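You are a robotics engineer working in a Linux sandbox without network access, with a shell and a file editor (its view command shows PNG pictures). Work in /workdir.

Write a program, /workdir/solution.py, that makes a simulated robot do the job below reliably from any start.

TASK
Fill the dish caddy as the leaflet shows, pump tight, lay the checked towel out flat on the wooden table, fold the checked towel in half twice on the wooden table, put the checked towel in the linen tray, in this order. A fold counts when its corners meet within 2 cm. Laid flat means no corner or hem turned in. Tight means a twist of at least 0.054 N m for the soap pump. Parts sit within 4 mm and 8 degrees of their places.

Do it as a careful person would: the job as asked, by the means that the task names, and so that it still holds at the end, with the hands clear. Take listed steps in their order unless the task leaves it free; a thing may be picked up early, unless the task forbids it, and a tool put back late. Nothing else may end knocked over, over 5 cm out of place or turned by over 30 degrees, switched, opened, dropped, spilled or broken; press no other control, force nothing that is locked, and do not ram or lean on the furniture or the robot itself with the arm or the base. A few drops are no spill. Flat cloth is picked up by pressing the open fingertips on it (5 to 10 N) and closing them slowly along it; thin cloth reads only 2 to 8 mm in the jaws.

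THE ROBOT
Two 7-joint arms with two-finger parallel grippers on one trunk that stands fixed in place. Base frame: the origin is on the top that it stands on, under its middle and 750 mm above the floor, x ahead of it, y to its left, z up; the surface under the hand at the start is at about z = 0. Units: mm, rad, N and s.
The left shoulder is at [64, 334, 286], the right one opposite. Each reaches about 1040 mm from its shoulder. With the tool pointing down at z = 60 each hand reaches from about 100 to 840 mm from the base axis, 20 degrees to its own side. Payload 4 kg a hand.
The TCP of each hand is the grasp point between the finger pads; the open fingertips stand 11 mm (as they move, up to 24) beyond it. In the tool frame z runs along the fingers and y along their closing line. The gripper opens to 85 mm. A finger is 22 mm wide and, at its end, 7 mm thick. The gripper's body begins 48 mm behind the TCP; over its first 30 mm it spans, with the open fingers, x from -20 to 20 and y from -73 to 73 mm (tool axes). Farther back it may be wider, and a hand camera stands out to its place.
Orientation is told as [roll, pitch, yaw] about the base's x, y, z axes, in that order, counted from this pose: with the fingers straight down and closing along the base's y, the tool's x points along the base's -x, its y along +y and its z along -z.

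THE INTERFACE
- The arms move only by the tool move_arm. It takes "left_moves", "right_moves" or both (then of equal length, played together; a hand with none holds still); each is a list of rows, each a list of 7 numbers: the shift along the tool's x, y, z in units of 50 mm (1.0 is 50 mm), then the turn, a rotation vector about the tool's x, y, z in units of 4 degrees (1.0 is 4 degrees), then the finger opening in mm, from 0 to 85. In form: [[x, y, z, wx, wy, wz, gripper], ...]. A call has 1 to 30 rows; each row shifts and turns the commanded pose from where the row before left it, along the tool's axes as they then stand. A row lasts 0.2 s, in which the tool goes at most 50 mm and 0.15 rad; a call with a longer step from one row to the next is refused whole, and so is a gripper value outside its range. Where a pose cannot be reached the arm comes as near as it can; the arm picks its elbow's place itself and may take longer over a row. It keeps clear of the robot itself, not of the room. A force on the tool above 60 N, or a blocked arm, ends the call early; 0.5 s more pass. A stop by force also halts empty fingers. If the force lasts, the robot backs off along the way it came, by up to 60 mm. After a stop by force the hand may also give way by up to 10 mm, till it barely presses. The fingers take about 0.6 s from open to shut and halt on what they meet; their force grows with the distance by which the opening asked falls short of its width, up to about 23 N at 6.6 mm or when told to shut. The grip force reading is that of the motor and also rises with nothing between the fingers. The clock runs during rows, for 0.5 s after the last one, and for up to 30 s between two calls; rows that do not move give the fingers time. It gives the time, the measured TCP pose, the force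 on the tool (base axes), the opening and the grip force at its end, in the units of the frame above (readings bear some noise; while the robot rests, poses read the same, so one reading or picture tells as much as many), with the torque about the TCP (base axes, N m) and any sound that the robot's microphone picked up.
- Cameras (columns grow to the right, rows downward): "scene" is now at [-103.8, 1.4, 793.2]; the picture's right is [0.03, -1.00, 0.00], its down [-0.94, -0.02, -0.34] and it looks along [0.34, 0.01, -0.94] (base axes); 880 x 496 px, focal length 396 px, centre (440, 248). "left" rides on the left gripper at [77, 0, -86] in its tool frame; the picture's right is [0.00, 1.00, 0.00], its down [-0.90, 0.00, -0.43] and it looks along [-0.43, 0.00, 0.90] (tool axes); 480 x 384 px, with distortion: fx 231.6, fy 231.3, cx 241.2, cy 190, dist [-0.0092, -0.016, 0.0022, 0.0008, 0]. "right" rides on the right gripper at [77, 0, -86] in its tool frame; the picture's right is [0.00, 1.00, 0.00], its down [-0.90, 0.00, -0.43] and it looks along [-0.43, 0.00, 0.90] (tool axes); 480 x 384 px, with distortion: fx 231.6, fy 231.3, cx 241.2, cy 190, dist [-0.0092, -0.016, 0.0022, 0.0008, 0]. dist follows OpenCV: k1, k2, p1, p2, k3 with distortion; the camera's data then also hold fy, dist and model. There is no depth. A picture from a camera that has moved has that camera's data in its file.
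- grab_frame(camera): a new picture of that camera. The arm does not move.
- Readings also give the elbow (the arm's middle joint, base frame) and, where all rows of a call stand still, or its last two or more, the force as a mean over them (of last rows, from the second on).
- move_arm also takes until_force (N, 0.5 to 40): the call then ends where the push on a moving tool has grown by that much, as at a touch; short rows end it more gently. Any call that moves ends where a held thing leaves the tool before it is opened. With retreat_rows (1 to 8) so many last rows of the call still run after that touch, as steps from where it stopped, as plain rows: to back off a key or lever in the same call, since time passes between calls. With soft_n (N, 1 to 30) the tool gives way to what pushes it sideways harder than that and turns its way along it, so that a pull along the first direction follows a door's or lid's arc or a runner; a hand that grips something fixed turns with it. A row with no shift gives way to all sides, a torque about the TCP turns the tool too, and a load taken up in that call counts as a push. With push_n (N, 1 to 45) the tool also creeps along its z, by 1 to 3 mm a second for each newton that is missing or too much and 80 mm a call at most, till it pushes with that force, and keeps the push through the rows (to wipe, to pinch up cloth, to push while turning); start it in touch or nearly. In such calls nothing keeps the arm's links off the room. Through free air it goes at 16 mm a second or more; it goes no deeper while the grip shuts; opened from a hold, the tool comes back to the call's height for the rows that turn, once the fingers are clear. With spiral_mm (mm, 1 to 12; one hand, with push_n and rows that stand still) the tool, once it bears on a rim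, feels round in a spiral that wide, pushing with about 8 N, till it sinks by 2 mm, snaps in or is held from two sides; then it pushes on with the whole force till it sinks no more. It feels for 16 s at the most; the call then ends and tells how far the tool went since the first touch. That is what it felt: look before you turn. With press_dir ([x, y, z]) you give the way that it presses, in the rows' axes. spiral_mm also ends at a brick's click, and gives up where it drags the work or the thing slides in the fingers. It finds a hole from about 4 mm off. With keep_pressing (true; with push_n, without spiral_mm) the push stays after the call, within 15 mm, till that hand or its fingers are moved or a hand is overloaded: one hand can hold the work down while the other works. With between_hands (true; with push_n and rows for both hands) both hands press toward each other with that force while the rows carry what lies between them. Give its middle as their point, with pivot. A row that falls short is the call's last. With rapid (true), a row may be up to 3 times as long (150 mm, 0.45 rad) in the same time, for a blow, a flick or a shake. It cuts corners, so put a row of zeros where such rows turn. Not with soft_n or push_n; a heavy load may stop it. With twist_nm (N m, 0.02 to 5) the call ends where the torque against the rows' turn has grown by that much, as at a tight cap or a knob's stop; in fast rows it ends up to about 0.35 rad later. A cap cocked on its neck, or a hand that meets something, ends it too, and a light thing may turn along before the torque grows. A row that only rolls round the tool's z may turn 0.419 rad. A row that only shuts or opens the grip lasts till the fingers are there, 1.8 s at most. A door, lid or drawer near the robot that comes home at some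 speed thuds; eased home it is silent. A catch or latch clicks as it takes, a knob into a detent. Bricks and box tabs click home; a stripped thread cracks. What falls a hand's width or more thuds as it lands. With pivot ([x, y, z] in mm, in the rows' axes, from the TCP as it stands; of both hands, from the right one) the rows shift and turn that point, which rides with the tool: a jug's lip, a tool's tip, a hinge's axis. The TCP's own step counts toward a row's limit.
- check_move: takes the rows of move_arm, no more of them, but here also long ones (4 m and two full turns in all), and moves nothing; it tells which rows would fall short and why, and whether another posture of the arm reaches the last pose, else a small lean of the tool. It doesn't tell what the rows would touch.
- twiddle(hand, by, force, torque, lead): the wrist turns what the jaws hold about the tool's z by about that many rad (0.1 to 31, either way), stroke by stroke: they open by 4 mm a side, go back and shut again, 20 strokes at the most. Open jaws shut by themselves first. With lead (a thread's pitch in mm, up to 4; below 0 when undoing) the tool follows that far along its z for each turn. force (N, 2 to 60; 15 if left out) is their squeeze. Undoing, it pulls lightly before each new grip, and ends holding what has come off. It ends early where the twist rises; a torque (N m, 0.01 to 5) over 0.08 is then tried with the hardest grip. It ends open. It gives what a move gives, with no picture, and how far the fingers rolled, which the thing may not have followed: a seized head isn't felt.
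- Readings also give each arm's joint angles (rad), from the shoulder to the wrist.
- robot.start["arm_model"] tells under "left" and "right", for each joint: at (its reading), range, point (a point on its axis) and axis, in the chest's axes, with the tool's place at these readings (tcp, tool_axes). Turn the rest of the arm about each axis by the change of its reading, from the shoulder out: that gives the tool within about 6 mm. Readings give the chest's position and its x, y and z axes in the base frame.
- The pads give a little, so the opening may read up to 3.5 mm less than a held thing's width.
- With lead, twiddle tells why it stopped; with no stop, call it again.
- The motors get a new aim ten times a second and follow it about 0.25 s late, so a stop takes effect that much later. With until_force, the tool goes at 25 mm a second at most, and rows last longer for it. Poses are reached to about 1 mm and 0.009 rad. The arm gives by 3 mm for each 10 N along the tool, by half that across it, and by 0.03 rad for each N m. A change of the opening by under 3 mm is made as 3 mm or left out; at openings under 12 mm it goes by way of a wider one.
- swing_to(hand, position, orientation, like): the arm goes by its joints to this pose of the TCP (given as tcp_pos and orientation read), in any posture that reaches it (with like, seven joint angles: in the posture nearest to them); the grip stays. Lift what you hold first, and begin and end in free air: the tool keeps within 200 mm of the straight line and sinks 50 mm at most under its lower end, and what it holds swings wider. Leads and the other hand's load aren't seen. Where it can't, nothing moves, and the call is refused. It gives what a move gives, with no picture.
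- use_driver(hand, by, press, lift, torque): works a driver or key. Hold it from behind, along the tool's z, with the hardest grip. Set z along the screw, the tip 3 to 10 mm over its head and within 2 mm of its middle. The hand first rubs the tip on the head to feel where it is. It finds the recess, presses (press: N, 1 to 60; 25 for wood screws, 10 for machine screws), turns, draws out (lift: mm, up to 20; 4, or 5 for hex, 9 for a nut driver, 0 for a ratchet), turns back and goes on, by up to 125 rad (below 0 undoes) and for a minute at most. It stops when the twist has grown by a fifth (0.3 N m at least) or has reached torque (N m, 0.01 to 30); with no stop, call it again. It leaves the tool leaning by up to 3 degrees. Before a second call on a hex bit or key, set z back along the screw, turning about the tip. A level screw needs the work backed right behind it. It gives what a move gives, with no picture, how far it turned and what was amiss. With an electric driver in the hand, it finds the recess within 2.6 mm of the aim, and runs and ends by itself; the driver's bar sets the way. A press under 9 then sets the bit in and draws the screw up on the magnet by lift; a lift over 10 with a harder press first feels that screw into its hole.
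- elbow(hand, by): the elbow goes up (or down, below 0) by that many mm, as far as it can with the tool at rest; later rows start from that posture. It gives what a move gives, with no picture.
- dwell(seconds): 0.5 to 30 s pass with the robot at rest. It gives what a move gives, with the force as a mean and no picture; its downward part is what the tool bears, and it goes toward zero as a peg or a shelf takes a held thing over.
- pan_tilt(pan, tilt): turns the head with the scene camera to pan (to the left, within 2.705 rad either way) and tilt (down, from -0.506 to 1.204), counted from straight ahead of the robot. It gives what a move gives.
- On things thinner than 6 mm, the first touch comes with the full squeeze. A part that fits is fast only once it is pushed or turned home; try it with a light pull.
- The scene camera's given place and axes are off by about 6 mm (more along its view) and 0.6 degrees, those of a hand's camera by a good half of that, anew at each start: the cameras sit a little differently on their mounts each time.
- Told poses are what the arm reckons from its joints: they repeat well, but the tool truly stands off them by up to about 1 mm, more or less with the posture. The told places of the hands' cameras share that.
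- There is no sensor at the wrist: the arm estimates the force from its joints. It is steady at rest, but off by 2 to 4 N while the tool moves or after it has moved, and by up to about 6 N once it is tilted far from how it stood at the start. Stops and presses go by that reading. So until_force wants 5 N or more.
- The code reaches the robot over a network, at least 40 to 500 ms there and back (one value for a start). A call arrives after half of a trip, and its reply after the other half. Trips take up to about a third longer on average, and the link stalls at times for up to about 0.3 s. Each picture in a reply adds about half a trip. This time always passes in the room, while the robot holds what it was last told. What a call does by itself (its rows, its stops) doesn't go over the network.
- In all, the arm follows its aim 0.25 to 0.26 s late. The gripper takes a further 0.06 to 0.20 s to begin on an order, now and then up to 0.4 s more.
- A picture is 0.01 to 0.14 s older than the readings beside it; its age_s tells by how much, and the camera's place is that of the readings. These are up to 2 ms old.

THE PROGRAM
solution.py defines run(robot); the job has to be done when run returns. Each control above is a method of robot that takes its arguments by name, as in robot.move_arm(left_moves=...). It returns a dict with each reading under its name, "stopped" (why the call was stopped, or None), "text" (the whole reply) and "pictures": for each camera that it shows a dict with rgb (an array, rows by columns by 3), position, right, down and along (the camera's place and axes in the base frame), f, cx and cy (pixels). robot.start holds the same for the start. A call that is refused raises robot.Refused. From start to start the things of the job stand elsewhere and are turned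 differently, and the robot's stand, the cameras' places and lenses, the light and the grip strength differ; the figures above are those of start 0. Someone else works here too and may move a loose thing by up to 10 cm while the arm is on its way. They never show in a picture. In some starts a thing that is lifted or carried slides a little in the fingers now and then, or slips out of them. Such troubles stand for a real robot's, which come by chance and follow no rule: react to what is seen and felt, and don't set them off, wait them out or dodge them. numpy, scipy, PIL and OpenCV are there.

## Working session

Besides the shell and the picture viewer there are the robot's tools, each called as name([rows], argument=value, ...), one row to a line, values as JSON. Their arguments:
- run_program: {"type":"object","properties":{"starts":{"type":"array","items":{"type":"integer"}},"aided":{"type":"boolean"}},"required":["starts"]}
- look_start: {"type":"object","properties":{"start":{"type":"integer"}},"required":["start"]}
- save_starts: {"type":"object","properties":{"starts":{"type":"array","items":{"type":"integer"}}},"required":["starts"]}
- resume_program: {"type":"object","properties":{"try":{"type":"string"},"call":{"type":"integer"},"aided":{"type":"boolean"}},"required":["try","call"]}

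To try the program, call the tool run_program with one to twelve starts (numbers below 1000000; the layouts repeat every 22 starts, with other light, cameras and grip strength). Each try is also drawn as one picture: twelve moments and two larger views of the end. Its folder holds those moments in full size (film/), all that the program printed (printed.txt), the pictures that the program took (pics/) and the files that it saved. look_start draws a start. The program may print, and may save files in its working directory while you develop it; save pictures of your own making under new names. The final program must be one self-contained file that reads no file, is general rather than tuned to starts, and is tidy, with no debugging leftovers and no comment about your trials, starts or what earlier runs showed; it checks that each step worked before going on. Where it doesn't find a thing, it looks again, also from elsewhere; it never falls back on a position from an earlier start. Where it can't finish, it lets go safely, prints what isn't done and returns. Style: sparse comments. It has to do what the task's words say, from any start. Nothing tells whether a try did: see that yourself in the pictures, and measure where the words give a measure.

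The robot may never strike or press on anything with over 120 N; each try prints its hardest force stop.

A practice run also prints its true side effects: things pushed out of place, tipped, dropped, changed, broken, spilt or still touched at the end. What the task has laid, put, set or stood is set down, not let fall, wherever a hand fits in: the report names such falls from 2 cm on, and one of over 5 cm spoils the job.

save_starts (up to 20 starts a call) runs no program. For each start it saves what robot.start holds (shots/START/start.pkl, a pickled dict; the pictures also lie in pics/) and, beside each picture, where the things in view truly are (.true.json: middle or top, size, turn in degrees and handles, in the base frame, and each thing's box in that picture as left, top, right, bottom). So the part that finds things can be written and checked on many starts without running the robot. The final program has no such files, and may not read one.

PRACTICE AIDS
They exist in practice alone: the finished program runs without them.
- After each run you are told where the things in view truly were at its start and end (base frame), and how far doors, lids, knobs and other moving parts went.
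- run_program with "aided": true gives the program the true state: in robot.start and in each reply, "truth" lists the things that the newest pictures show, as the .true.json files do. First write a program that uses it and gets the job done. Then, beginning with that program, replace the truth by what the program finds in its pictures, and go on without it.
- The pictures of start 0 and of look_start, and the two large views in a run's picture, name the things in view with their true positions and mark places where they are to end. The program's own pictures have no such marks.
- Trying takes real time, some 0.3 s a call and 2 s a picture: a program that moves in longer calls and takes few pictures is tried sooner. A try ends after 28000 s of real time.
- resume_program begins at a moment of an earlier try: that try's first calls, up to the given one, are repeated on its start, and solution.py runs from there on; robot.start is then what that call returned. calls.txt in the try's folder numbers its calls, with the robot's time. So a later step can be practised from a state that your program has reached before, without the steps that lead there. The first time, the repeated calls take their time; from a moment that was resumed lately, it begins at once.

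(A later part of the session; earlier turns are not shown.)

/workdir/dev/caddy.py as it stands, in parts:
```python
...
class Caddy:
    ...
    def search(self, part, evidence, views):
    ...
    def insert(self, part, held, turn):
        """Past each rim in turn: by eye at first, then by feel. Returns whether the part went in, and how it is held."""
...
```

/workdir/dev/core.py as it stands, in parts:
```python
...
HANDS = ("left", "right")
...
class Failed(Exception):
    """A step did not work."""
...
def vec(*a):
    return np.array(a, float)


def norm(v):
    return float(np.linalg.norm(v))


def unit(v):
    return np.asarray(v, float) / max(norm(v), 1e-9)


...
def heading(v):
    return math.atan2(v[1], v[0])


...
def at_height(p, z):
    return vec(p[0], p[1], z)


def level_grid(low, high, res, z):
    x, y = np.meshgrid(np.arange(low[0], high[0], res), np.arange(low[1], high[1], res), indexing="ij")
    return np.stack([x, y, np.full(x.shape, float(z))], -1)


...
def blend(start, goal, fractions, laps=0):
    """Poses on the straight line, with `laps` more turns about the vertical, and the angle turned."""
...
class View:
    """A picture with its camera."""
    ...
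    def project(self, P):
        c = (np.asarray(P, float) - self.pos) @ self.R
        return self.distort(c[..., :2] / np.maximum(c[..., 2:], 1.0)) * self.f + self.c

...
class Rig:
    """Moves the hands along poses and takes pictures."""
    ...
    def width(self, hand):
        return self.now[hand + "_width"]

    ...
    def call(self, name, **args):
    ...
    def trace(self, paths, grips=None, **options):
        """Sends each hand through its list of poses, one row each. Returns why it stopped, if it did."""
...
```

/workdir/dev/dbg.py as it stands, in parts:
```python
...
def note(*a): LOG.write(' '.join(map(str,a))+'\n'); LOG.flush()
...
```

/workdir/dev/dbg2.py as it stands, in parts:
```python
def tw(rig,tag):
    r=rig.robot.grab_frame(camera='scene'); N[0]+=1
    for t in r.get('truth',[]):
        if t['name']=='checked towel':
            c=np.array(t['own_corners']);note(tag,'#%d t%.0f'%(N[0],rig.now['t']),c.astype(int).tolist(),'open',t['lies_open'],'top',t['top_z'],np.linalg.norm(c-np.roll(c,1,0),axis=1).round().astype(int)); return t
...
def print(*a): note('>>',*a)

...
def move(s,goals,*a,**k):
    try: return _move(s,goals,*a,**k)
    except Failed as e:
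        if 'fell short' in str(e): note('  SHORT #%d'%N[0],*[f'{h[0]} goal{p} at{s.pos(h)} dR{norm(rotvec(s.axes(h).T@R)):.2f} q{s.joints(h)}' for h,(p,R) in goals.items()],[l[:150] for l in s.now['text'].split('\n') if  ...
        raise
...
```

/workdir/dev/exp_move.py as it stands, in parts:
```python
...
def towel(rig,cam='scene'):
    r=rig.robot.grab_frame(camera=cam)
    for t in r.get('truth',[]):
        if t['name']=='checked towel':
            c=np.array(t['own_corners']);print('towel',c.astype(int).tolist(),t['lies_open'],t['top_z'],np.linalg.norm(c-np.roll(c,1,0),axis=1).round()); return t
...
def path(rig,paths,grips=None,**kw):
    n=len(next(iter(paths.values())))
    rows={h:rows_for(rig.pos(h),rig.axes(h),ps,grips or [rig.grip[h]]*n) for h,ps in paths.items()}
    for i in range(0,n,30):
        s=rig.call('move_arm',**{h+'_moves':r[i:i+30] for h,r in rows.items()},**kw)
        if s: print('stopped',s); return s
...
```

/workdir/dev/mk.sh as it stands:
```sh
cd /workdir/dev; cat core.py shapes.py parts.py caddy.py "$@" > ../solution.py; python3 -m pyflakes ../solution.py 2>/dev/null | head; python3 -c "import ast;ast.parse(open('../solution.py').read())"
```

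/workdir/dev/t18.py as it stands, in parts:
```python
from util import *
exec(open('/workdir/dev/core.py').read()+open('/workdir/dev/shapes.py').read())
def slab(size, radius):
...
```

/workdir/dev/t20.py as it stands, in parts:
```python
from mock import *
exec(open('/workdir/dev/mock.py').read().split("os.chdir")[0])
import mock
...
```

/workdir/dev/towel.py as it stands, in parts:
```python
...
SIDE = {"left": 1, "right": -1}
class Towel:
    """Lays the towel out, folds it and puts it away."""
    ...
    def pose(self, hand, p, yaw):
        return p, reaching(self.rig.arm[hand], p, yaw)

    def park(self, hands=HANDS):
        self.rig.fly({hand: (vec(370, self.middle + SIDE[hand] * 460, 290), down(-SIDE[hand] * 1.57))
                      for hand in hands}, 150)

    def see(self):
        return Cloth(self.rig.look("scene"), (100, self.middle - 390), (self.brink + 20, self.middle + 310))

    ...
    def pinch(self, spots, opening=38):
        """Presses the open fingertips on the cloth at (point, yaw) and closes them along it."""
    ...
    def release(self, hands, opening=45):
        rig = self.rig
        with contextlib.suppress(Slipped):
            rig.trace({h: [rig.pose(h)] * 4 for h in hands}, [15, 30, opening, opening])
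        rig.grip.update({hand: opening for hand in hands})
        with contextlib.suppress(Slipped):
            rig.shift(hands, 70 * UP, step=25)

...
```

```bash
cd /workdir; cat > dev/tl.sh <<'E'
for d in /workdir/runs/$1*; do echo == $d; grep -v -e ^tray -e ^scene -e ^station -e ^brink $d/log.txt | awk '/^see/{if(p)next; p=1; print; next}{p=0;print}' | tr -s ' ' | sed 's/, /,/g' | cut -c1-${2:-230}; done
E
python3 - <<'E'
import glob
for d in sorted(glob.glob('/workdir/runs/034*')):
    print('==',d)
    L=[l.rstrip() for l in open(d+'/log.txt') if not l.startswith(('tray','scene','station','brink'))]
    for i,l in enumerate(L):
        if l.startswith('see') and i+1<len(L) and L[i+1].startswith('see'): continue
        print(' '.join(l.split()).replace(', ',',')[:300])
E
```

```text
== /workdir/runs/034_start0
see #47 t89 area 0.22 [] TRUE [[432,-297,1],[440,-201,21],[220,-204,1],[291,-288,1]] 0.2 67.0
>> draw out
pinch #53 r[ 478.3 -319.8] y138 w2.4/22.9
see #61 t119 area 0.29 [([440,-226],0.94)] TRUE [[372,170,12],[378,-58,22],[442,-231,1],[452,-147,2]] 0.31 38.0
>> ends
pinch #67 l[357.8 189.8] y-72 w11.1/20.0 r[ 437.3 -197.3] y103 w2.4/22.9
stretched 395.1896505951733 504.70000000000005 [ 2.2 -0.2 0.2] [ 3.2 -0.1 2.2] 4.8 2.4
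see #82 t157 area 0.55 [([547,89],0.92)] TRUE [[350,190,7],[547,88,7],[318,-289,14],[492,-40,1]] 0.5 36.0
>> corner tip
pinch #88 l[510.8 91.1] y-129 w2.4/22.9 r[ 321.4 -239.6] y59 w3.6/22.5
stretched 381.07652674058517 435.1 [ 0. -2.8 -0.5] [2.7 0.9 0. ] 2.4 3.6
see #105 t198 area 0.91 [([456,-296],0.95),([535,177],0.93),([253,187],0.83)] TRUE [[534,181,1],[275,183,8],[278,-297,23],[458,-299,1]] 0.8 24.0
>> hem
pinch #112 l[505.1 158.5] y-90 w2.7/17.4 r[ 432.8 -269.9] y73 w2.4/22.7
stretched 434.5382017780072 458.2 [ 0. -1.8 -1.1] [1. 2.8 1.5] 2.7 2.4
see #129 t240 area 1.02 [([228,-287],0.86),([520,-303],0.94),([537,188],0.92),([266,196],0.92)] TRUE [[272,202,4],[537,188,2],[525,-307,4],[258,-288,9]] 0.89 18.0
>> part hem
>> towel: the pinch missed the cloth
see #141 t263 area 1.01 [([230,-279],0.86),([523,-297],0.9),([545,191],0.85)] TRUE [[291,209,2],[547,187,5],[527,-302,3],[259,-281,9]] 0.88 16.0
>> hem
pinch #147 l[514.7 169.6] y-91 w2.4/22.7 r[ 493.4 -275.7] y90 w2.4/23.2
stretched 445.77235434047435 458.9 [-0.3 -2.2 0.5] [1.1 1.6 2.4] 2.4 2.4
see #158 t298 area 0.95 [([523,-287],0.92)] TRUE [[530,203,1],[265,200,8],[266,-291,10],[526,-290,1]] 0.86 37.0
>> FAILED the towel could not be laid flat
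== /workdir/runs/034_start11
see #46 t81 area 0.24 [] TRUE [[296,-255,1],[351,-168,1],[151,-86,1],[312,-149,51]] 0.22 57.0
>> draw out
pinch #52 r[ 333.8 -266.9] y119 w6.5/18.9
see #60 t110 area 0.36 [] TRUE [[382,203,5],[448,214,3],[488,-106,10],[312,-107,1]] 0.32 53.0
>> draw out
pinch #66 r[482.3 -66.9] y109 w4.7/26.9
see #74 t138 area 0.32 [] TRUE [[453,-159,14],[366,-120,1],[418,198,23],[416,16,18]] 0.28 46.0
>> ends
pinch #80 l[390.7 238.7] y-91 w4.3/27.4 r[ 458.9 -130.4] y102 w2.9/20.2
stretched 375.3187062598054 498.0 [-0.8 -4.7 -1. ] [ 0. 3. -1.5] 4.3 2.9
see #93 t179 area 0.60 [([545,-48],0.88),([527,129],0.82)] TRUE [[293,-246,1],[551,-50,1],[235,242,10],[515,129,17]] 0.53 27.0
>> corner tip
pinch #99 l[268.2 237.6] y150 w2.5/26.9 r[510.1 -50. ] y124 w2.5/24.1
stretched 375.8643018595786 440.2 [-1.6 -3.8 0.8] [ 0.6 4.6 -0.2] 2.5 2.5
see #116 t226 area 0.96 [([220,-223],0.69),([518,-236],0.88),([490,249],0.9)] TRUE [[521,-239,4],[252,-222,6],[224,237,1],[482,245,16]] 0.83 27.0
>> hem
pinch #122 l[464. 226.9] y-80 w2.5/22.5 r[ 489.9 -214.4] y84 w2.5/26.9
stretched 442.02668183868195 455.1 [ 0. -3.3 -0.7] [-0.2 2. -1.6] 2.5 2.5
see #139 t258 area 1.03 [([228,-238],0.87),([522,-232],0.89),([517,255],0.88),([239,250],0.85)] TRUE [[260,-237,11],[527,-232,1],[522,256,7],[250,236,15]] 0.89 16.0
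>> hem
pinch #146 l[489.4 235.1] y-84 w2.5/25.2 r[ 492.9 -212.8] y88 w2.5/26.3
stretched 447.92563457758695 456.0 [ 0.7 -2.5 -1. ] [0.6 2. 0.2] 2.5 2.5
see #157 t287 area 0.93 [([527,-237],0.88)] TRUE [[529,-239,4],[262,-239,8],[260,252,9],[509,239,10]] 0.87 39.0
>> FAILED the towel could not be laid flat
== /workdir/runs/034_start19
see #48 t80 area 0.28 [] TRUE [[282,-324,1],[339,-228,6],[109,-164,1],[119,-182,2]] 0.24 60.0
>> draw out
pinch #54 r[ 309.5 -326.3] y100 w3.6/22.1
see #62 t108 area 0.28 [([422,-133],0.76)] TRUE [[370,162,2],[466,137,1],[424,-134,4],[417,-132,10]] 0.25 54.0
>> draw out
pinch #68 r[ 417.3 -105.1] y100 w10.4/19.4
see #76 t137 area 0.41 [([312,-252],0.72),([398,-275],0.69)] TRUE [[445,-177,20],[398,-274,5],[441,-37,2],[377,206,6]] 0.37 60.0
>> corner tip
>> towel: stopped in row 2 (right hand): the held thing left the tool; the commanded pose is now the measured one
see #86 t159 area 0.42 [([387,-285],0.68)] TRUE [[446,-172,20],[387,-283,8],[441,-36,2],[359,205,4]] 0.37 59.0
>> ends
>> towel: stopped in row 2 (right hand): the held thing left the tool; the commanded pose is now the measured one
see #96 t181 area 0.42 [] TRUE [[447,-172,19],[383,-293,9],[442,-37,2],[352,198,20]] 0.37 58.0
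>> ends
pinch #102 l[366.2 167.2] y-85 w2.9/14.7 r[ 374.6 -263.9] y105 w2.0/15.1
stretched 431.161030061387 552.0 [ 0.4 -0.7 1.9] [-0.1 2.8 0.1] 2.9 2.0
see #117 t218 area 0.65 [([525,-145],0.94),([515,59],0.94)] TRUE [[524,-143,8],[262,-333,3],[519,59,1],[254,241,11]] 0.58 26.0
>> corner tip
pinch #123 l[279.5 217.2] y-55 w9.5/20.4 r[ 489.1 -146.3] y126 w2.9/1.9
>> towel: stopped in row 12 (right hand): the held thing left the tool; the commanded pose is now the measured one
>> FAILED the towel could not be laid flat
== /workdir/runs/034_start3
see #46 t81 area 0.27 [] TRUE [[348,-368,1],[397,-266,5],[168,-212,1],[266,-254,15]] 0.23 60.0
>> draw out
pinch #54 l[ 174.8 -174.8] y-17 w2.4/31.6
see #63 t124 area 0.35 [] TRUE [[432,109,1],[425,132,10],[453,-218,2],[388,-168,17]] 0.31 43.0
>> ends
>> towel: the pinch missed the cloth
see #74 t148 area 0.34 [] TRUE [[431,119,1],[414,139,3],[462,-213,1],[397,-164,16]] 0.3 41.0
>> ends
>> towel: the pinch missed the cloth
see #85 t170 area 0.34 [] TRUE [[427,146,6],[412,137,8],[470,-220,1],[400,-165,15]] 0.31 44.0
>> ends
pinch #91 l[399.7 121.8] y-91 w3.6/43.8 r[ 371.7 -288.7] y87 w2.1/32.8
stretched 411.5057263496935 448.79999999999995 [-0.3 -1.4 1. ] [-0.1 2.5 1. ] 3.6 2.1
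see #104 t205 area 0.44 [([494,-234],0.9)] TRUE [[329,213,5],[333,193,23],[439,-229,2],[498,-235,2]] 0.4 41.0
>> part hem
pinch #110 l[366.1 108. ] y286 w3.3/43.3 r[ 460.4 -225.4] y105 w2.4/43.8
stretched 346.55312972403215 362.9 [-1.3 -0.3 -2.3] [-0.5 2.1 0.4] 3.3 2.4
see #127 t236 area 0.83 [([247,-245],0.79),([521,-227],0.94),([427,248],0.91)] TRUE [[228,237,23],[424,248,14],[526,-228,1],[274,-242,4]] 0.73 44.0
>> hem
pinch #134 l[402.7 222.8] y-77 w2.4/40.5 r[ 490.4 -210. ] y93 w2.4/38.7
stretched 441.53811966477497 459.9 [-0.9 -2.1 0.1] [-0.3 2.2 0.3] 2.4 2.4
#141 t273 move_arm {} l[318.6 137. 51.1] F[ -0.5 -11. 1.2] w2.4/40.0 r[ 324.2 -254.2 45.9] F[-0.7 12.8 -0.3] w2.4/38.5 stopped in row 15 (left hand): the arm was blocked; the commanded pose is now the measured one
>> towel: stopped in row 15 (left hand): the arm was blocked; the commanded pose is now the measured one
>> FAILED the towel could not be laid flat
```

```bash
cd /workdir; cat > dev/sm.py <<'E'
import cv2,glob,sys,os,numpy as np,re,json
sys.path.insert(0,'/workdir/dev')
# sm.py runs [first call] [cols] [scale] [all]: top-down plans of the parked scene looks
exec(open('/workdir/dev/core.py').read()); from util import pic
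ims=[];first=int(sys.argv[2]) if len(sys.argv)>2 else 44;cols=int(sys.argv[3]) if len(sys.argv)>3 else 5;res=float(sys.argv[4]) if len(sys.argv)>4 else 2
for d in sorted(sum([glob.glob(f'/workdir/runs/{r}*') for r in sys.argv[1].split(',')],[])):
    L=[l for l in open(d+'/log.txt') if l.startswith(('see','tw'))]
    keep=[int(re.search(r'#(\d+)',l)[1]) for l in L if 'held' not in l or len(sys.argv)>5]
    y0=50 if int(d.split('start')[1])%22 in (11,16) else 0
    for n in keep:
        f=d+'/pics/%03d_scene.png'%n
        if n<first or not os.path.exists(f): continue
        v=View(pic(f)); uv=v.project(level_grid((170,-370+y0),(600,300+y0),res,0)[::-1,::-1]).astype(np.float32)
        im=cv2.remap(v.rgb[:,:,::-1],uv[...,0],uv[...,1],cv2.INTER_CUBIC); cv2.putText(im,d.split('start')[1]+' #%d'%n,(4,14),0,.45,(0,255,255),1); ims.append(im)
while len(ims)%cols: ims.append(ims[0]*0)
cv2.imwrite('/workdir/out/a.png',np.vstack([np.hstack(ims[i:i+cols]) for i in range(0,len(ims),cols)]))
E
ls runs/034_start0/pics | grep scene.png | tr '\n' ' '; grep -n grab runs/034_start0/calls.txt | head -12 | tr '\n' ';'
```

```text
000_scene.png 030_scene.png 040_scene.png 054_scene.png 056_scene.png 058_scene.png 076_scene.png 092_scene.png 094_scene.png 101_scene.png 116_scene.png 118_scene.png 120_scene.png 126_scene.png 142_scene.png 144_scene.png 146_scene.png 152_scene.png 165_scene.png 180_scene.png 182_scene.png 184_scene.png 5:5 12.8 s grab_frame;7:7 14.5 s grab_frame;9:9 17.2 s grab_frame;11:11 19.6 s grab_frame;13:13 23.1 s grab_frame;16:16 27.7 s grab_frame;19:19 31.5 s grab_frame;24:24 39.4 s grab_frame;27:27 48.1 s grab_frame;29:29 51.2 s grab_frame;32:32 59.6 s grab_frame;43:43 82.2 s grab_frame;
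```

```bash
cd /workdir; cat > dev/sm.py <<'E'
import cv2,glob,sys,os,numpy as np,re,json
sys.path.insert(0,'/workdir/dev')
# sm.py runs [first call] [cols] [mm/px] [all]: top-down plans of the parked scene looks
exec(open('/workdir/dev/core.py').read()); from util import pic
ims=[];first=int(sys.argv[2]) if len(sys.argv)>2 else 44;cols=int(sys.argv[3]) if len(sys.argv)>3 else 5;res=float(sys.argv[4]) if len(sys.argv)>4 else 2
for d in sorted(sum([glob.glob(f'/workdir/runs/{r}*') for r in sys.argv[1].split(',')],[])):
    A=[l for l in open(d+'/log.txt')]
    L=[(l,i+1<len(A) and (A[i+1].startswith('>>') or not 'held' in l and '034' not in d)) for i,l in enumerate(A) if l.startswith(('see','tw','tray','brink'))]
    F=[f for f in sorted(glob.glob(d+'/pics/*scene.png')) if '/000_' not in f]
    y0=50 if int(d.split('start')[1])%22 in (11,16) else 0
    for (l,ok),f in zip(L[::-1],F[::-1]) if 0 else zip(L,F[len(F)-len(L):] if len(F)>len(L) else F):
        if not l.startswith(('see','tw')) or not (ok or len(sys.argv)>5): continue
        n=int(re.search(r'#(\d+)',l)[1])
        if n<first: continue
        v=View(pic(f)); uv=v.project(level_grid((170,-370+y0),(600,300+y0),res,0)[::-1,::-1]).astype(np.float32)
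        im=cv2.remap(np.ascontiguousarray(v.rgb[:,:,::-1]),uv[...,0],uv[...,1],cv2.INTER_CUBIC); cv2.putText(im,d.split('start')[1]+' #%d'%n,(4,14),0,.45,(0,255,255),1); ims.append(im)
while len(ims)%cols: ims.append(ims[0]*0)
cv2.imwrite('/workdir/out/a.png',np.vstack([np.hstack(ims[i:i+cols]) for i in range(0,len(ims),cols)]))
E
python3 dev/sm.py 034 50 5 1.8
```

```text
(no output)
```

View /workdir/out/a.png

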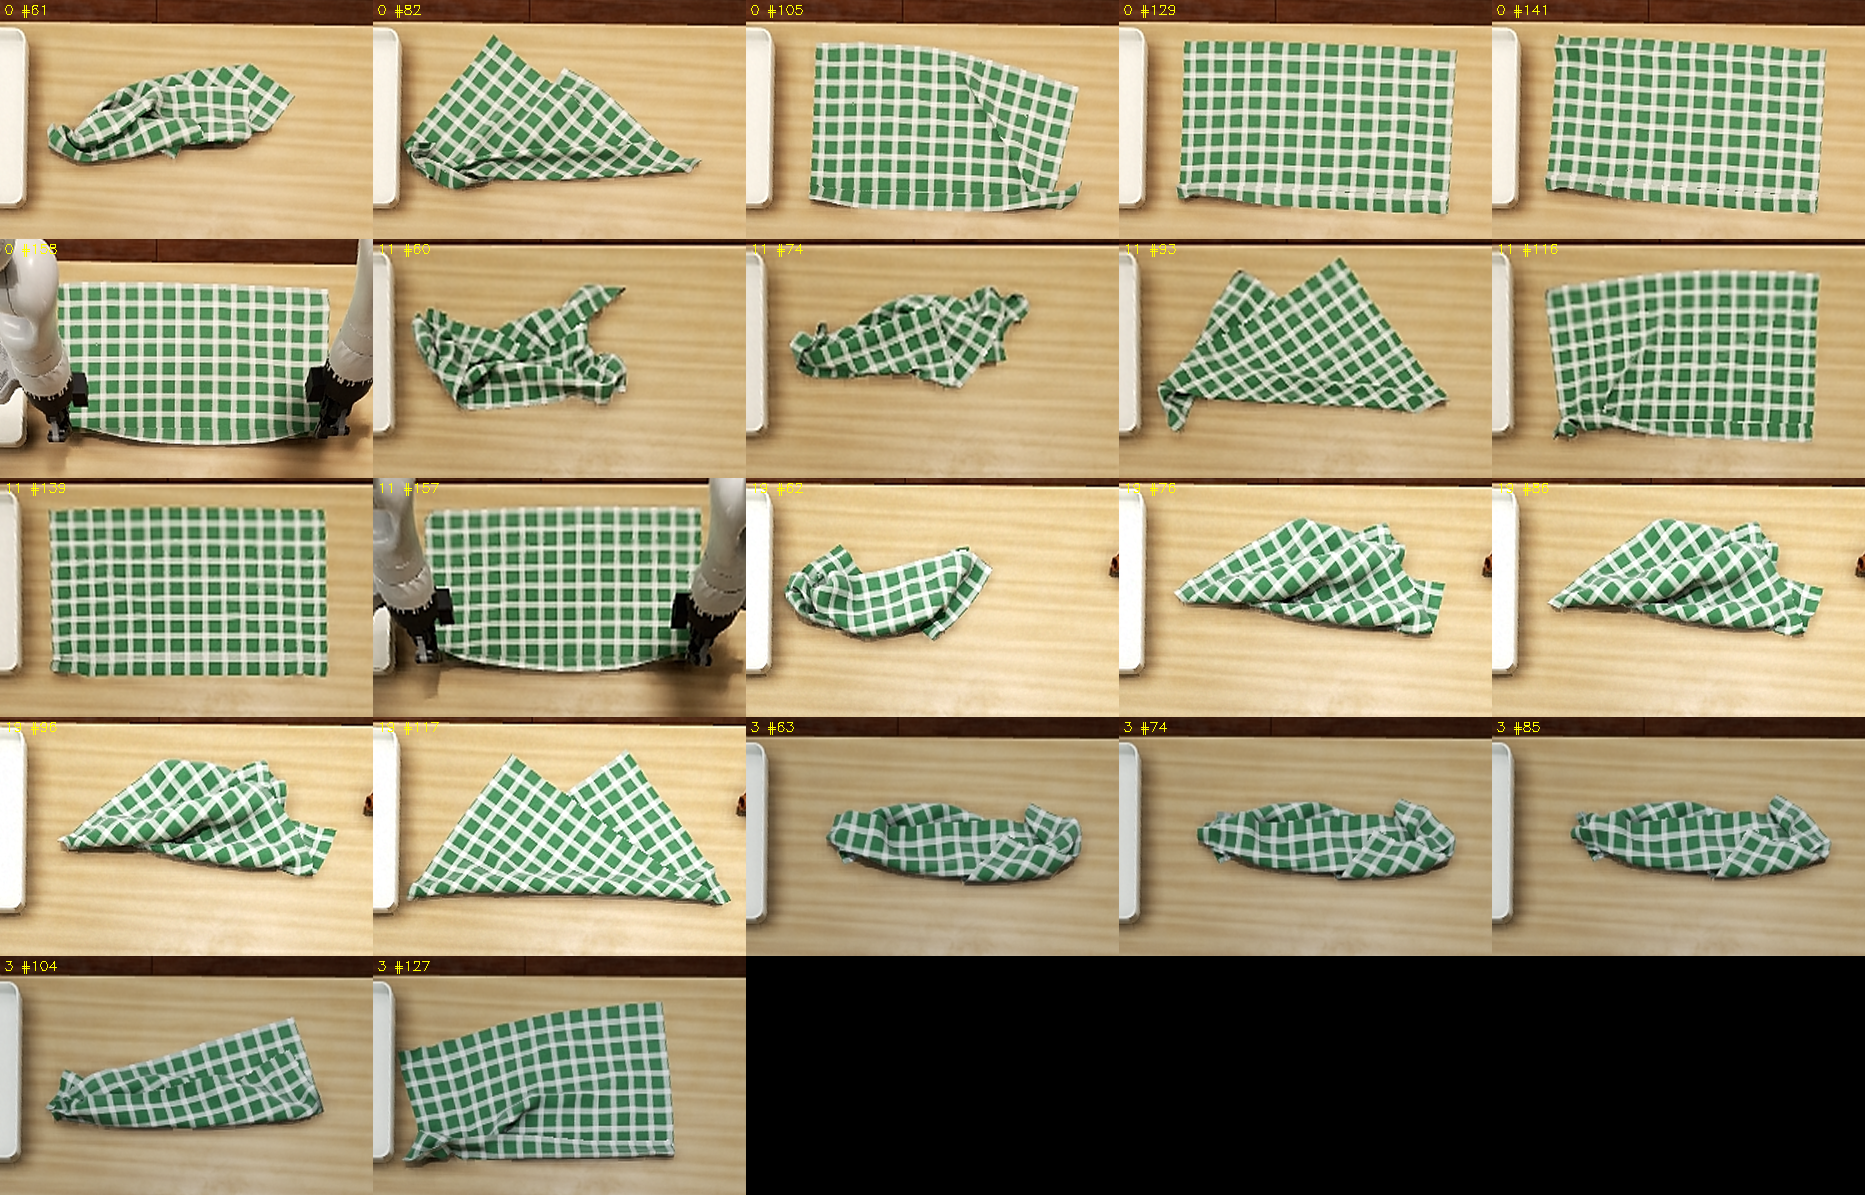

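```bash
cd /workdir; grep -e ^scene -e ^brink runs/034_start0/log.txt; sed -n '127,131p' runs/034_start0/calls.txt
cat > dev/exp_fold.py <<'E'
def setup(robot):
    rig=Rig(robot); t=Towel(rig,-45); t.brink=566
    rig.offset['scene']=vec(-0.9,-3.4,-2.3,9.4,-2.9,-3.); return rig,t
def corners(rig,tag):
    return np.array(tw(rig,tag)['own_corners'],float)
def bis(c,i,d):
    a,b=unit(at_height(c[(i+1)%4]-c[i],0)),unit(at_height(c[i-1]-c[i],0)); w=unit(a+b)
    return at_height(c[i]+d*w,0),heading(w)
def far_pair(c,sign=1):
    i=np.argsort(-sign*c[:,0])[:2]; return dict(zip(HANDS,sorted(i,key=lambda k:-c[k,1])))
def go(t,spots,x,z,half,turn=0,**k):
    t.rig.move({h:t.pose(h,vec(x,t.middle+SIDE[h]*half,z),spots[h][1]+turn*SIDE[h]) for h in HANDS},**k)
def path(t,keys,n):
    # keys: list of {hand:(p,yaw)}; n rows per leg
    P={h:[] for h in keys[0]}
    for h in P:
        a=t.rig.pose(h)
        for key,m in zip(keys,n):
            b=t.pose(h,*key[h]); P[h]+=blend(a,b,np.arange(1,m+1)/m)[0]; a=b
    s=t.rig.trace(P)
    if s: note('STOP',s)
def relay(t,d,w):
    rig=t.rig; c=corners(rig,'tw'); idx=far_pair(c)
    spots={h:bis(c,i,d) for h,i in idx.items()}
    t.pinch(spots,w)
    half=norm(spots['left'][0]-spots['right'][0])/2-2
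    key=lambda x,z:{h:(vec(x,t.middle+SIDE[h]*half,z),spots[h][1]) for h in HANDS}
    path(t,[key(400,260),key(230,390),key(195,365)],[9,8,3]); rig.call('dwell',seconds=.5)
    corners(rig,'tw hang')
    path(t,[key(290,300),key(505,60),key(535,31)],[5,12,4])
    corners(rig,'tw down')
    t.release(HANDS,w+6); t.park(); return corners(rig,'tw laid')
E
cat > dev/run_e.py <<'E'
def run(robot):
    rig,t=setup(robot)
    relay(t,24,28); t.see()
E
sh dev/mk.sh cloth.py towel.py dbg.py dbg2.py exp_fold.py run_e.py
```

```text
scene [-0.7 -3.4 -2.3  9.2 -2.7 -3.5] right [-1.2  1.8  0.3  0.6 -1.3  2.9]
brink 566.0
127 237.1 s move_arm
128 239.9 s move_arm
129 240.1 s grab_frame
130 243.5 s move_arm
131 245.1 s elbow
```

resume_program(try="034_start0", call=129, aided=true)

```text
start 0: the program crashed; ended at 257 s after 7 calls; force stops 0; side effects: towel tray was pushed out of place; green towel is still touched; picture: runs/035_start0/film.png
truly, at the start (base frame, mm): drip cup middle [484.0, -642.0, 23.0], turned -109.0 degrees; palm brush middle [516.0, -540.0, 41.0], turned -167.0 degrees; dish sponge middle [353.0, -680.0, 32.0], turned -57.0 degrees; soap flask middle [346.0, -587.0, 57.0], turned 87.0 degrees; soap pump middle [433.0, -488.0, 20.0], turned -148.0 degrees; checked towel middle [363.0, -236.0, 21.0], its own corners [[432.0, -297.0, 1.0], [440.0, -201.0, 21.0], [220.0, -204.0, 1.0], [291.0, -288.0, 1.0]], 20% lying open; wooden table top [165.0, -230.0, 0.0], turned -90.0 degrees; towel tray top [382.0, 102.0, 4.0], turned 89.0 degrees; linen tray middle [382.0, 102.0, 14.0], turned 89.0 degrees; caddy board middle [365.0, -560.0, 35.0], turned 90.0 degrees; dish caddy middle [260.0, -560.0, 22.0], turned 90.0 degrees
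truly, at the end (base frame, mm): palm brush middle [516.0, -540.0, 41.0], turned -167.0 degrees; dish sponge middle [353.0, -680.0, 32.0], turned -57.0 degrees; soap flask middle [346.0, -587.0, 57.0], turned 87.0 degrees; soap pump middle [433.0, -488.0, 20.0], turned -148.0 degrees; checked towel middle [375.0, -53.0, 3.0], its own corners [[283.0, 201.0, 2.0], [546.0, 179.0, 2.0], [523.0, -307.0, 29.0], [265.0, -287.0, 9.0]], 86% lying open; wooden table top [165.0, -230.0, 0.0], turned -90.0 degrees; towel tray top [386.0, 370.0, 4.0], turned 90.0 degrees; linen tray middle [386.0, 370.0, 14.0], turned 90.0 degrees; caddy board middle [365.0, -560.0, 35.0], turned 90.0 degrees; dish caddy middle [260.0, -560.0, 22.0], turned 90.0 degrees
Traceback (most recent call last):
  File "solution.py", line 1688, in run
    relay(t,24,28); t.see()
    ~~~~~^^^^^^^^^
  File "solution.py", line 1678, in relay
    t.pinch(spots,w)
    ~~~~~~~^^^^^^^^^
  File "solution.py", line 1588, in g
    r=f(self,*a,**k)
  File "solution.py", line 1454, in pinch
    raise Failed("the pinch missed the cloth")
<run_path>.Failed: the pinch missed the cloth
```

```bash
cd /workdir; cat runs/035*/log.txt; python3 dev/sm.py 035 0 3 1.2 all
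```

```text
tw #1 t240 [[272, 202, 4], [537, 188, 2], [525, -307, 4], [258, -288, 9]] open 0.89 top 18.0 [490 265 495 268]
```

View /workdir/out/a.png

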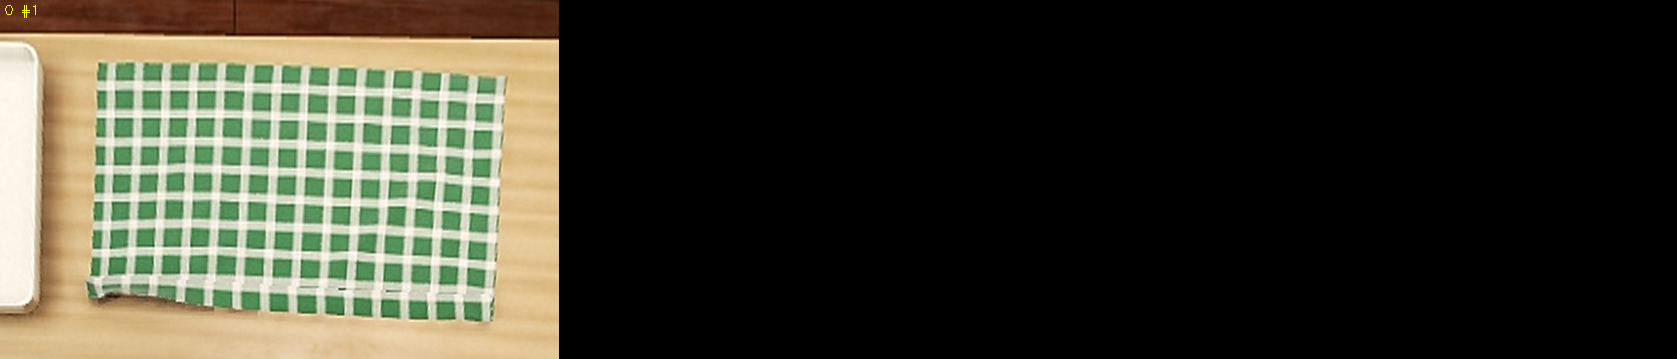

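```bash
cd /workdir; python3 - <<'E'
import cv2,numpy as np,glob
fs=['runs/010_start9/pics/021_left.png','runs/010_start9/pics/031_right.png','runs/011_start9/pics/033_right.png','runs/012_start9/pics/040_right.png']+sorted(glob.glob('runs/013_start9/pics/*right.png'))[-2:]
ims=[cv2.resize(cv2.imread(f)[:300],None,fx=1.3,fy=1.3,interpolation=cv2.INTER_CUBIC) for f in fs]
cv2.imwrite('out/a.png',np.vstack([np.hstack(ims[:3]),np.hstack(ims[3:6])]))
E
```

```text
(no output)
```

View /workdir/out/a.png

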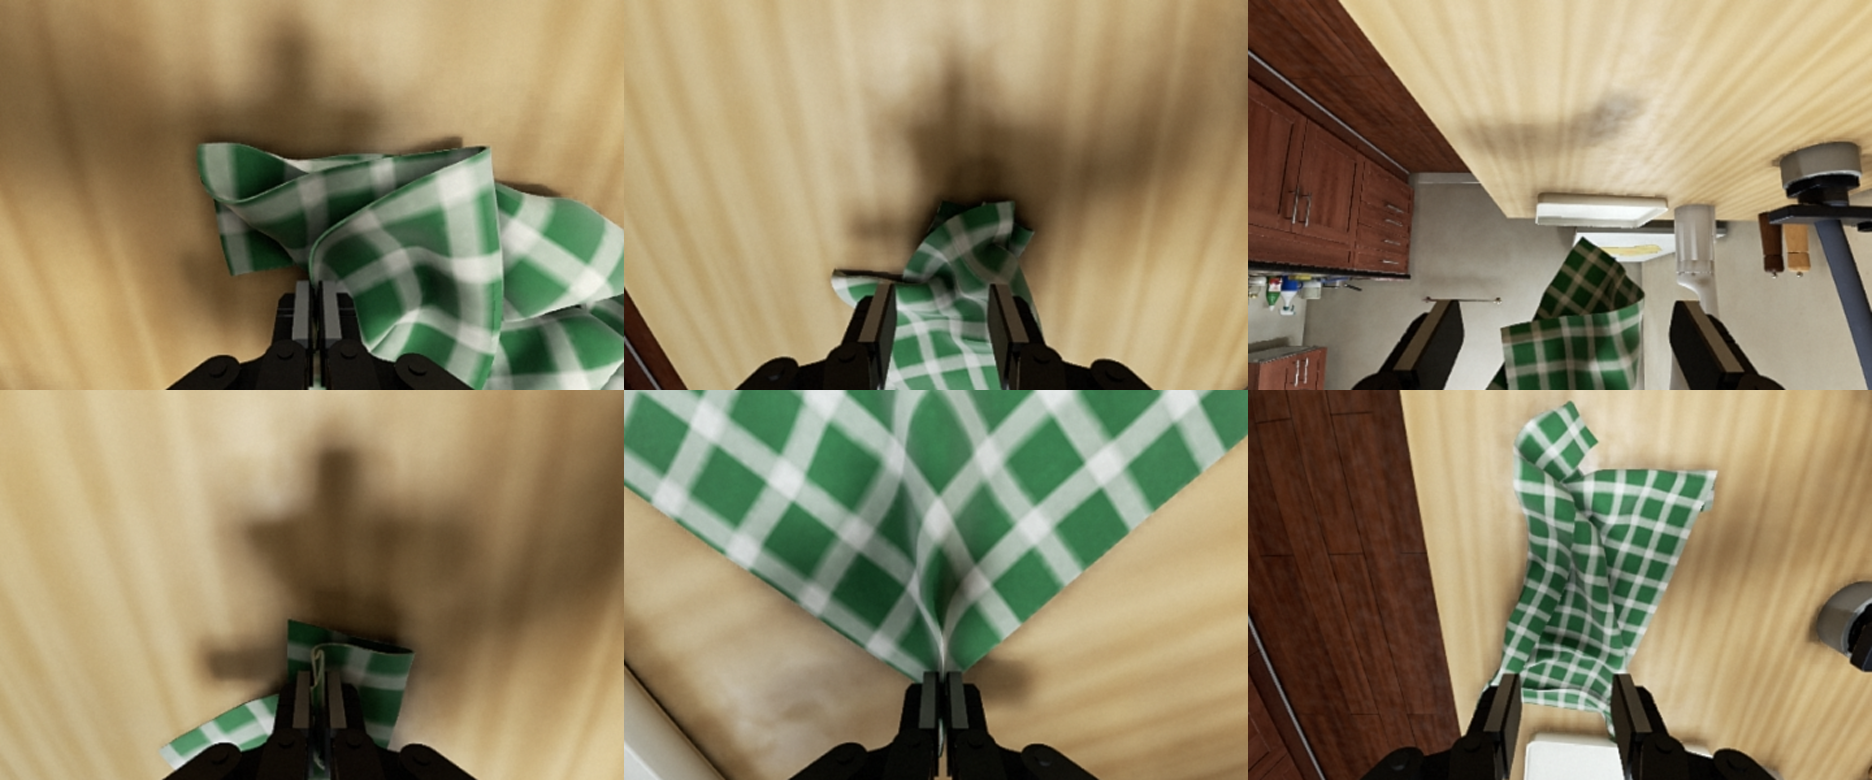

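```bash
cd /workdir; python3 - <<'E'
s=open('dev/exp_fold.py').read()
s=s.replace("def relay(t,d,w):","""def spot(c,i,j,along,across,ang):
    # ang: tool x relative to the shared hem (toward j), positive toward the other hem
    k=(2*i-j)%4; u,v=unit(at_height(c[j]-c[i],0)),unit(at_height(c[k]-c[i],0))
    return at_height(c[i]+along*u+across*v,0),heading(u*math.cos(math.radians(ang))+v*math.sin(math.radians(ang)))
def pair(c,geo,sign=1):
    idx=far_pair(c,sign); l,r=idx['left'],idx['right']
    return {'left':spot(c,l,r,*geo),'right':spot(c,r,l,*geo)}
def relay(t,geo,w):""")
s=s.replace("spots={h:bis(c,i,d) for h,i in idx.items()}","spots=pair(c,geo)")
open('dev/exp_fold.py','w').write(s)
s=open('dev/towel.py').read()
s=s.replace('''raise Failed("the pinch missed the cloth")''','''note('MISS',[(h,rig.width(h),rig.now[h+'_grip_force']) for h in spots])
            raise Failed("the pinch missed the cloth")''')
open('dev/towel.py','w').write(s)
E
cat > dev/run_e.py <<'E'
def run(robot):
    rig,t=setup(robot)
    try: relay(t,(20,30,0),38); t.see()
    except Failed as e: note(e)
E
sh dev/mk.sh cloth.py towel.py dbg.py dbg2.py exp_fold.py run_e.py
```

```text
(no output)
```

resume_program(try="034_start0", call=129, aided=true)

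```text
start 0: the program ran to its end; ended at 273 s after 19 calls; force stops 0; side effects: towel tray was pushed out of place; picture: runs/036_start0/film.png
truly, at the start (base frame, mm): drip cup middle [484.0, -642.0, 23.0], turned -109.0 degrees; palm brush middle [516.0, -540.0, 41.0], turned -167.0 degrees; dish sponge middle [353.0, -680.0, 32.0], turned -57.0 degrees; soap flask middle [346.0, -587.0, 57.0], turned 87.0 degrees; soap pump middle [433.0, -488.0, 20.0], turned -148.0 degrees; checked towel middle [363.0, -236.0, 21.0], its own corners [[432.0, -297.0, 1.0], [440.0, -201.0, 21.0], [220.0, -204.0, 1.0], [291.0, -288.0, 1.0]], 20% lying open; wooden table top [165.0, -230.0, 0.0], turned -90.0 degrees; towel tray top [382.0, 102.0, 4.0], turned 89.0 degrees; linen tray middle [382.0, 102.0, 14.0], turned 89.0 degrees; caddy board middle [365.0, -560.0, 35.0], turned 90.0 degrees; dish caddy middle [260.0, -560.0, 22.0], turned 90.0 degrees
truly, at the end (base frame, mm): drip cup middle [484.0, -642.0, 23.0], turned -109.0 degrees; palm brush middle [516.0, -540.0, 41.0], turned -167.0 degrees; dish sponge middle [353.0, -680.0, 32.0], turned -57.0 degrees; soap flask middle [346.0, -587.0, 57.0], turned 87.0 degrees; soap pump middle [433.0, -488.0, 20.0], turned -148.0 degrees; checked towel middle [432.0, -45.0, 3.0], its own corners [[272.0, 201.0, 9.0], [566.0, 171.0, 1.0], [570.0, -286.0, 3.0], [276.0, -287.0, 1.0]], 85% lying open; wooden table top [165.0, -230.0, 0.0], turned -90.0 degrees; towel tray top [386.0, 370.0, 4.0], turned 90.0 degrees; linen tray middle [386.0, 370.0, 14.0], turned 90.0 degrees; caddy board middle [365.0, -560.0, 35.0], turned 90.0 degrees; dish caddy middle [260.0, -560.0, 22.0], turned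 90.0 degrees; caddy leaflet middle [35.0, -664.0, 133.0], turned 89.0 degrees
```

```bash
cd /workdir; cat runs/036*/log.txt; python3 dev/sm.py 036 3 3 1.2 all
```

```text
tw #1 t240 [[272, 202, 4], [537, 188, 2], [525, -307, 4], [258, -288, 9]] open 0.89 top 18.0 [490 265 495 268]
pinch #8 l[506.6 169.6] y-91 w2.4/23.1 r[ 495.6 -284.9] y89 w2.4/22.5
  #10 t260 dwell {'seconds': 0.5} 
tw hang #11 t260 [[170, 203, 60], [203, 199, 328], [209, -289, 328], [179, -284, 54]] open 0.1 top 356.0 [487 270 488 276]
tw down #13 t265 [[272, 201, 9], [549, 195, 1], [551, -291, 1], [276, -287, 1]] open 0.82 top 29.0 [488 277 486 275]
tw laid #18 t272 [[272, 201, 9], [566, 171, 1], [570, -286, 3], [276, -287, 1]] open 0.85 top 34.0 [488 296 457 294]
see #19 t272 area 1.00 [([278, -284], 0.94), ([566, 197], 0.7), ([276, 199], 0.9)] TRUE [[272, 201, 9], [566, 171, 1], [570, -286, 3], [276, -287, 1]] 0.85 34.0
```

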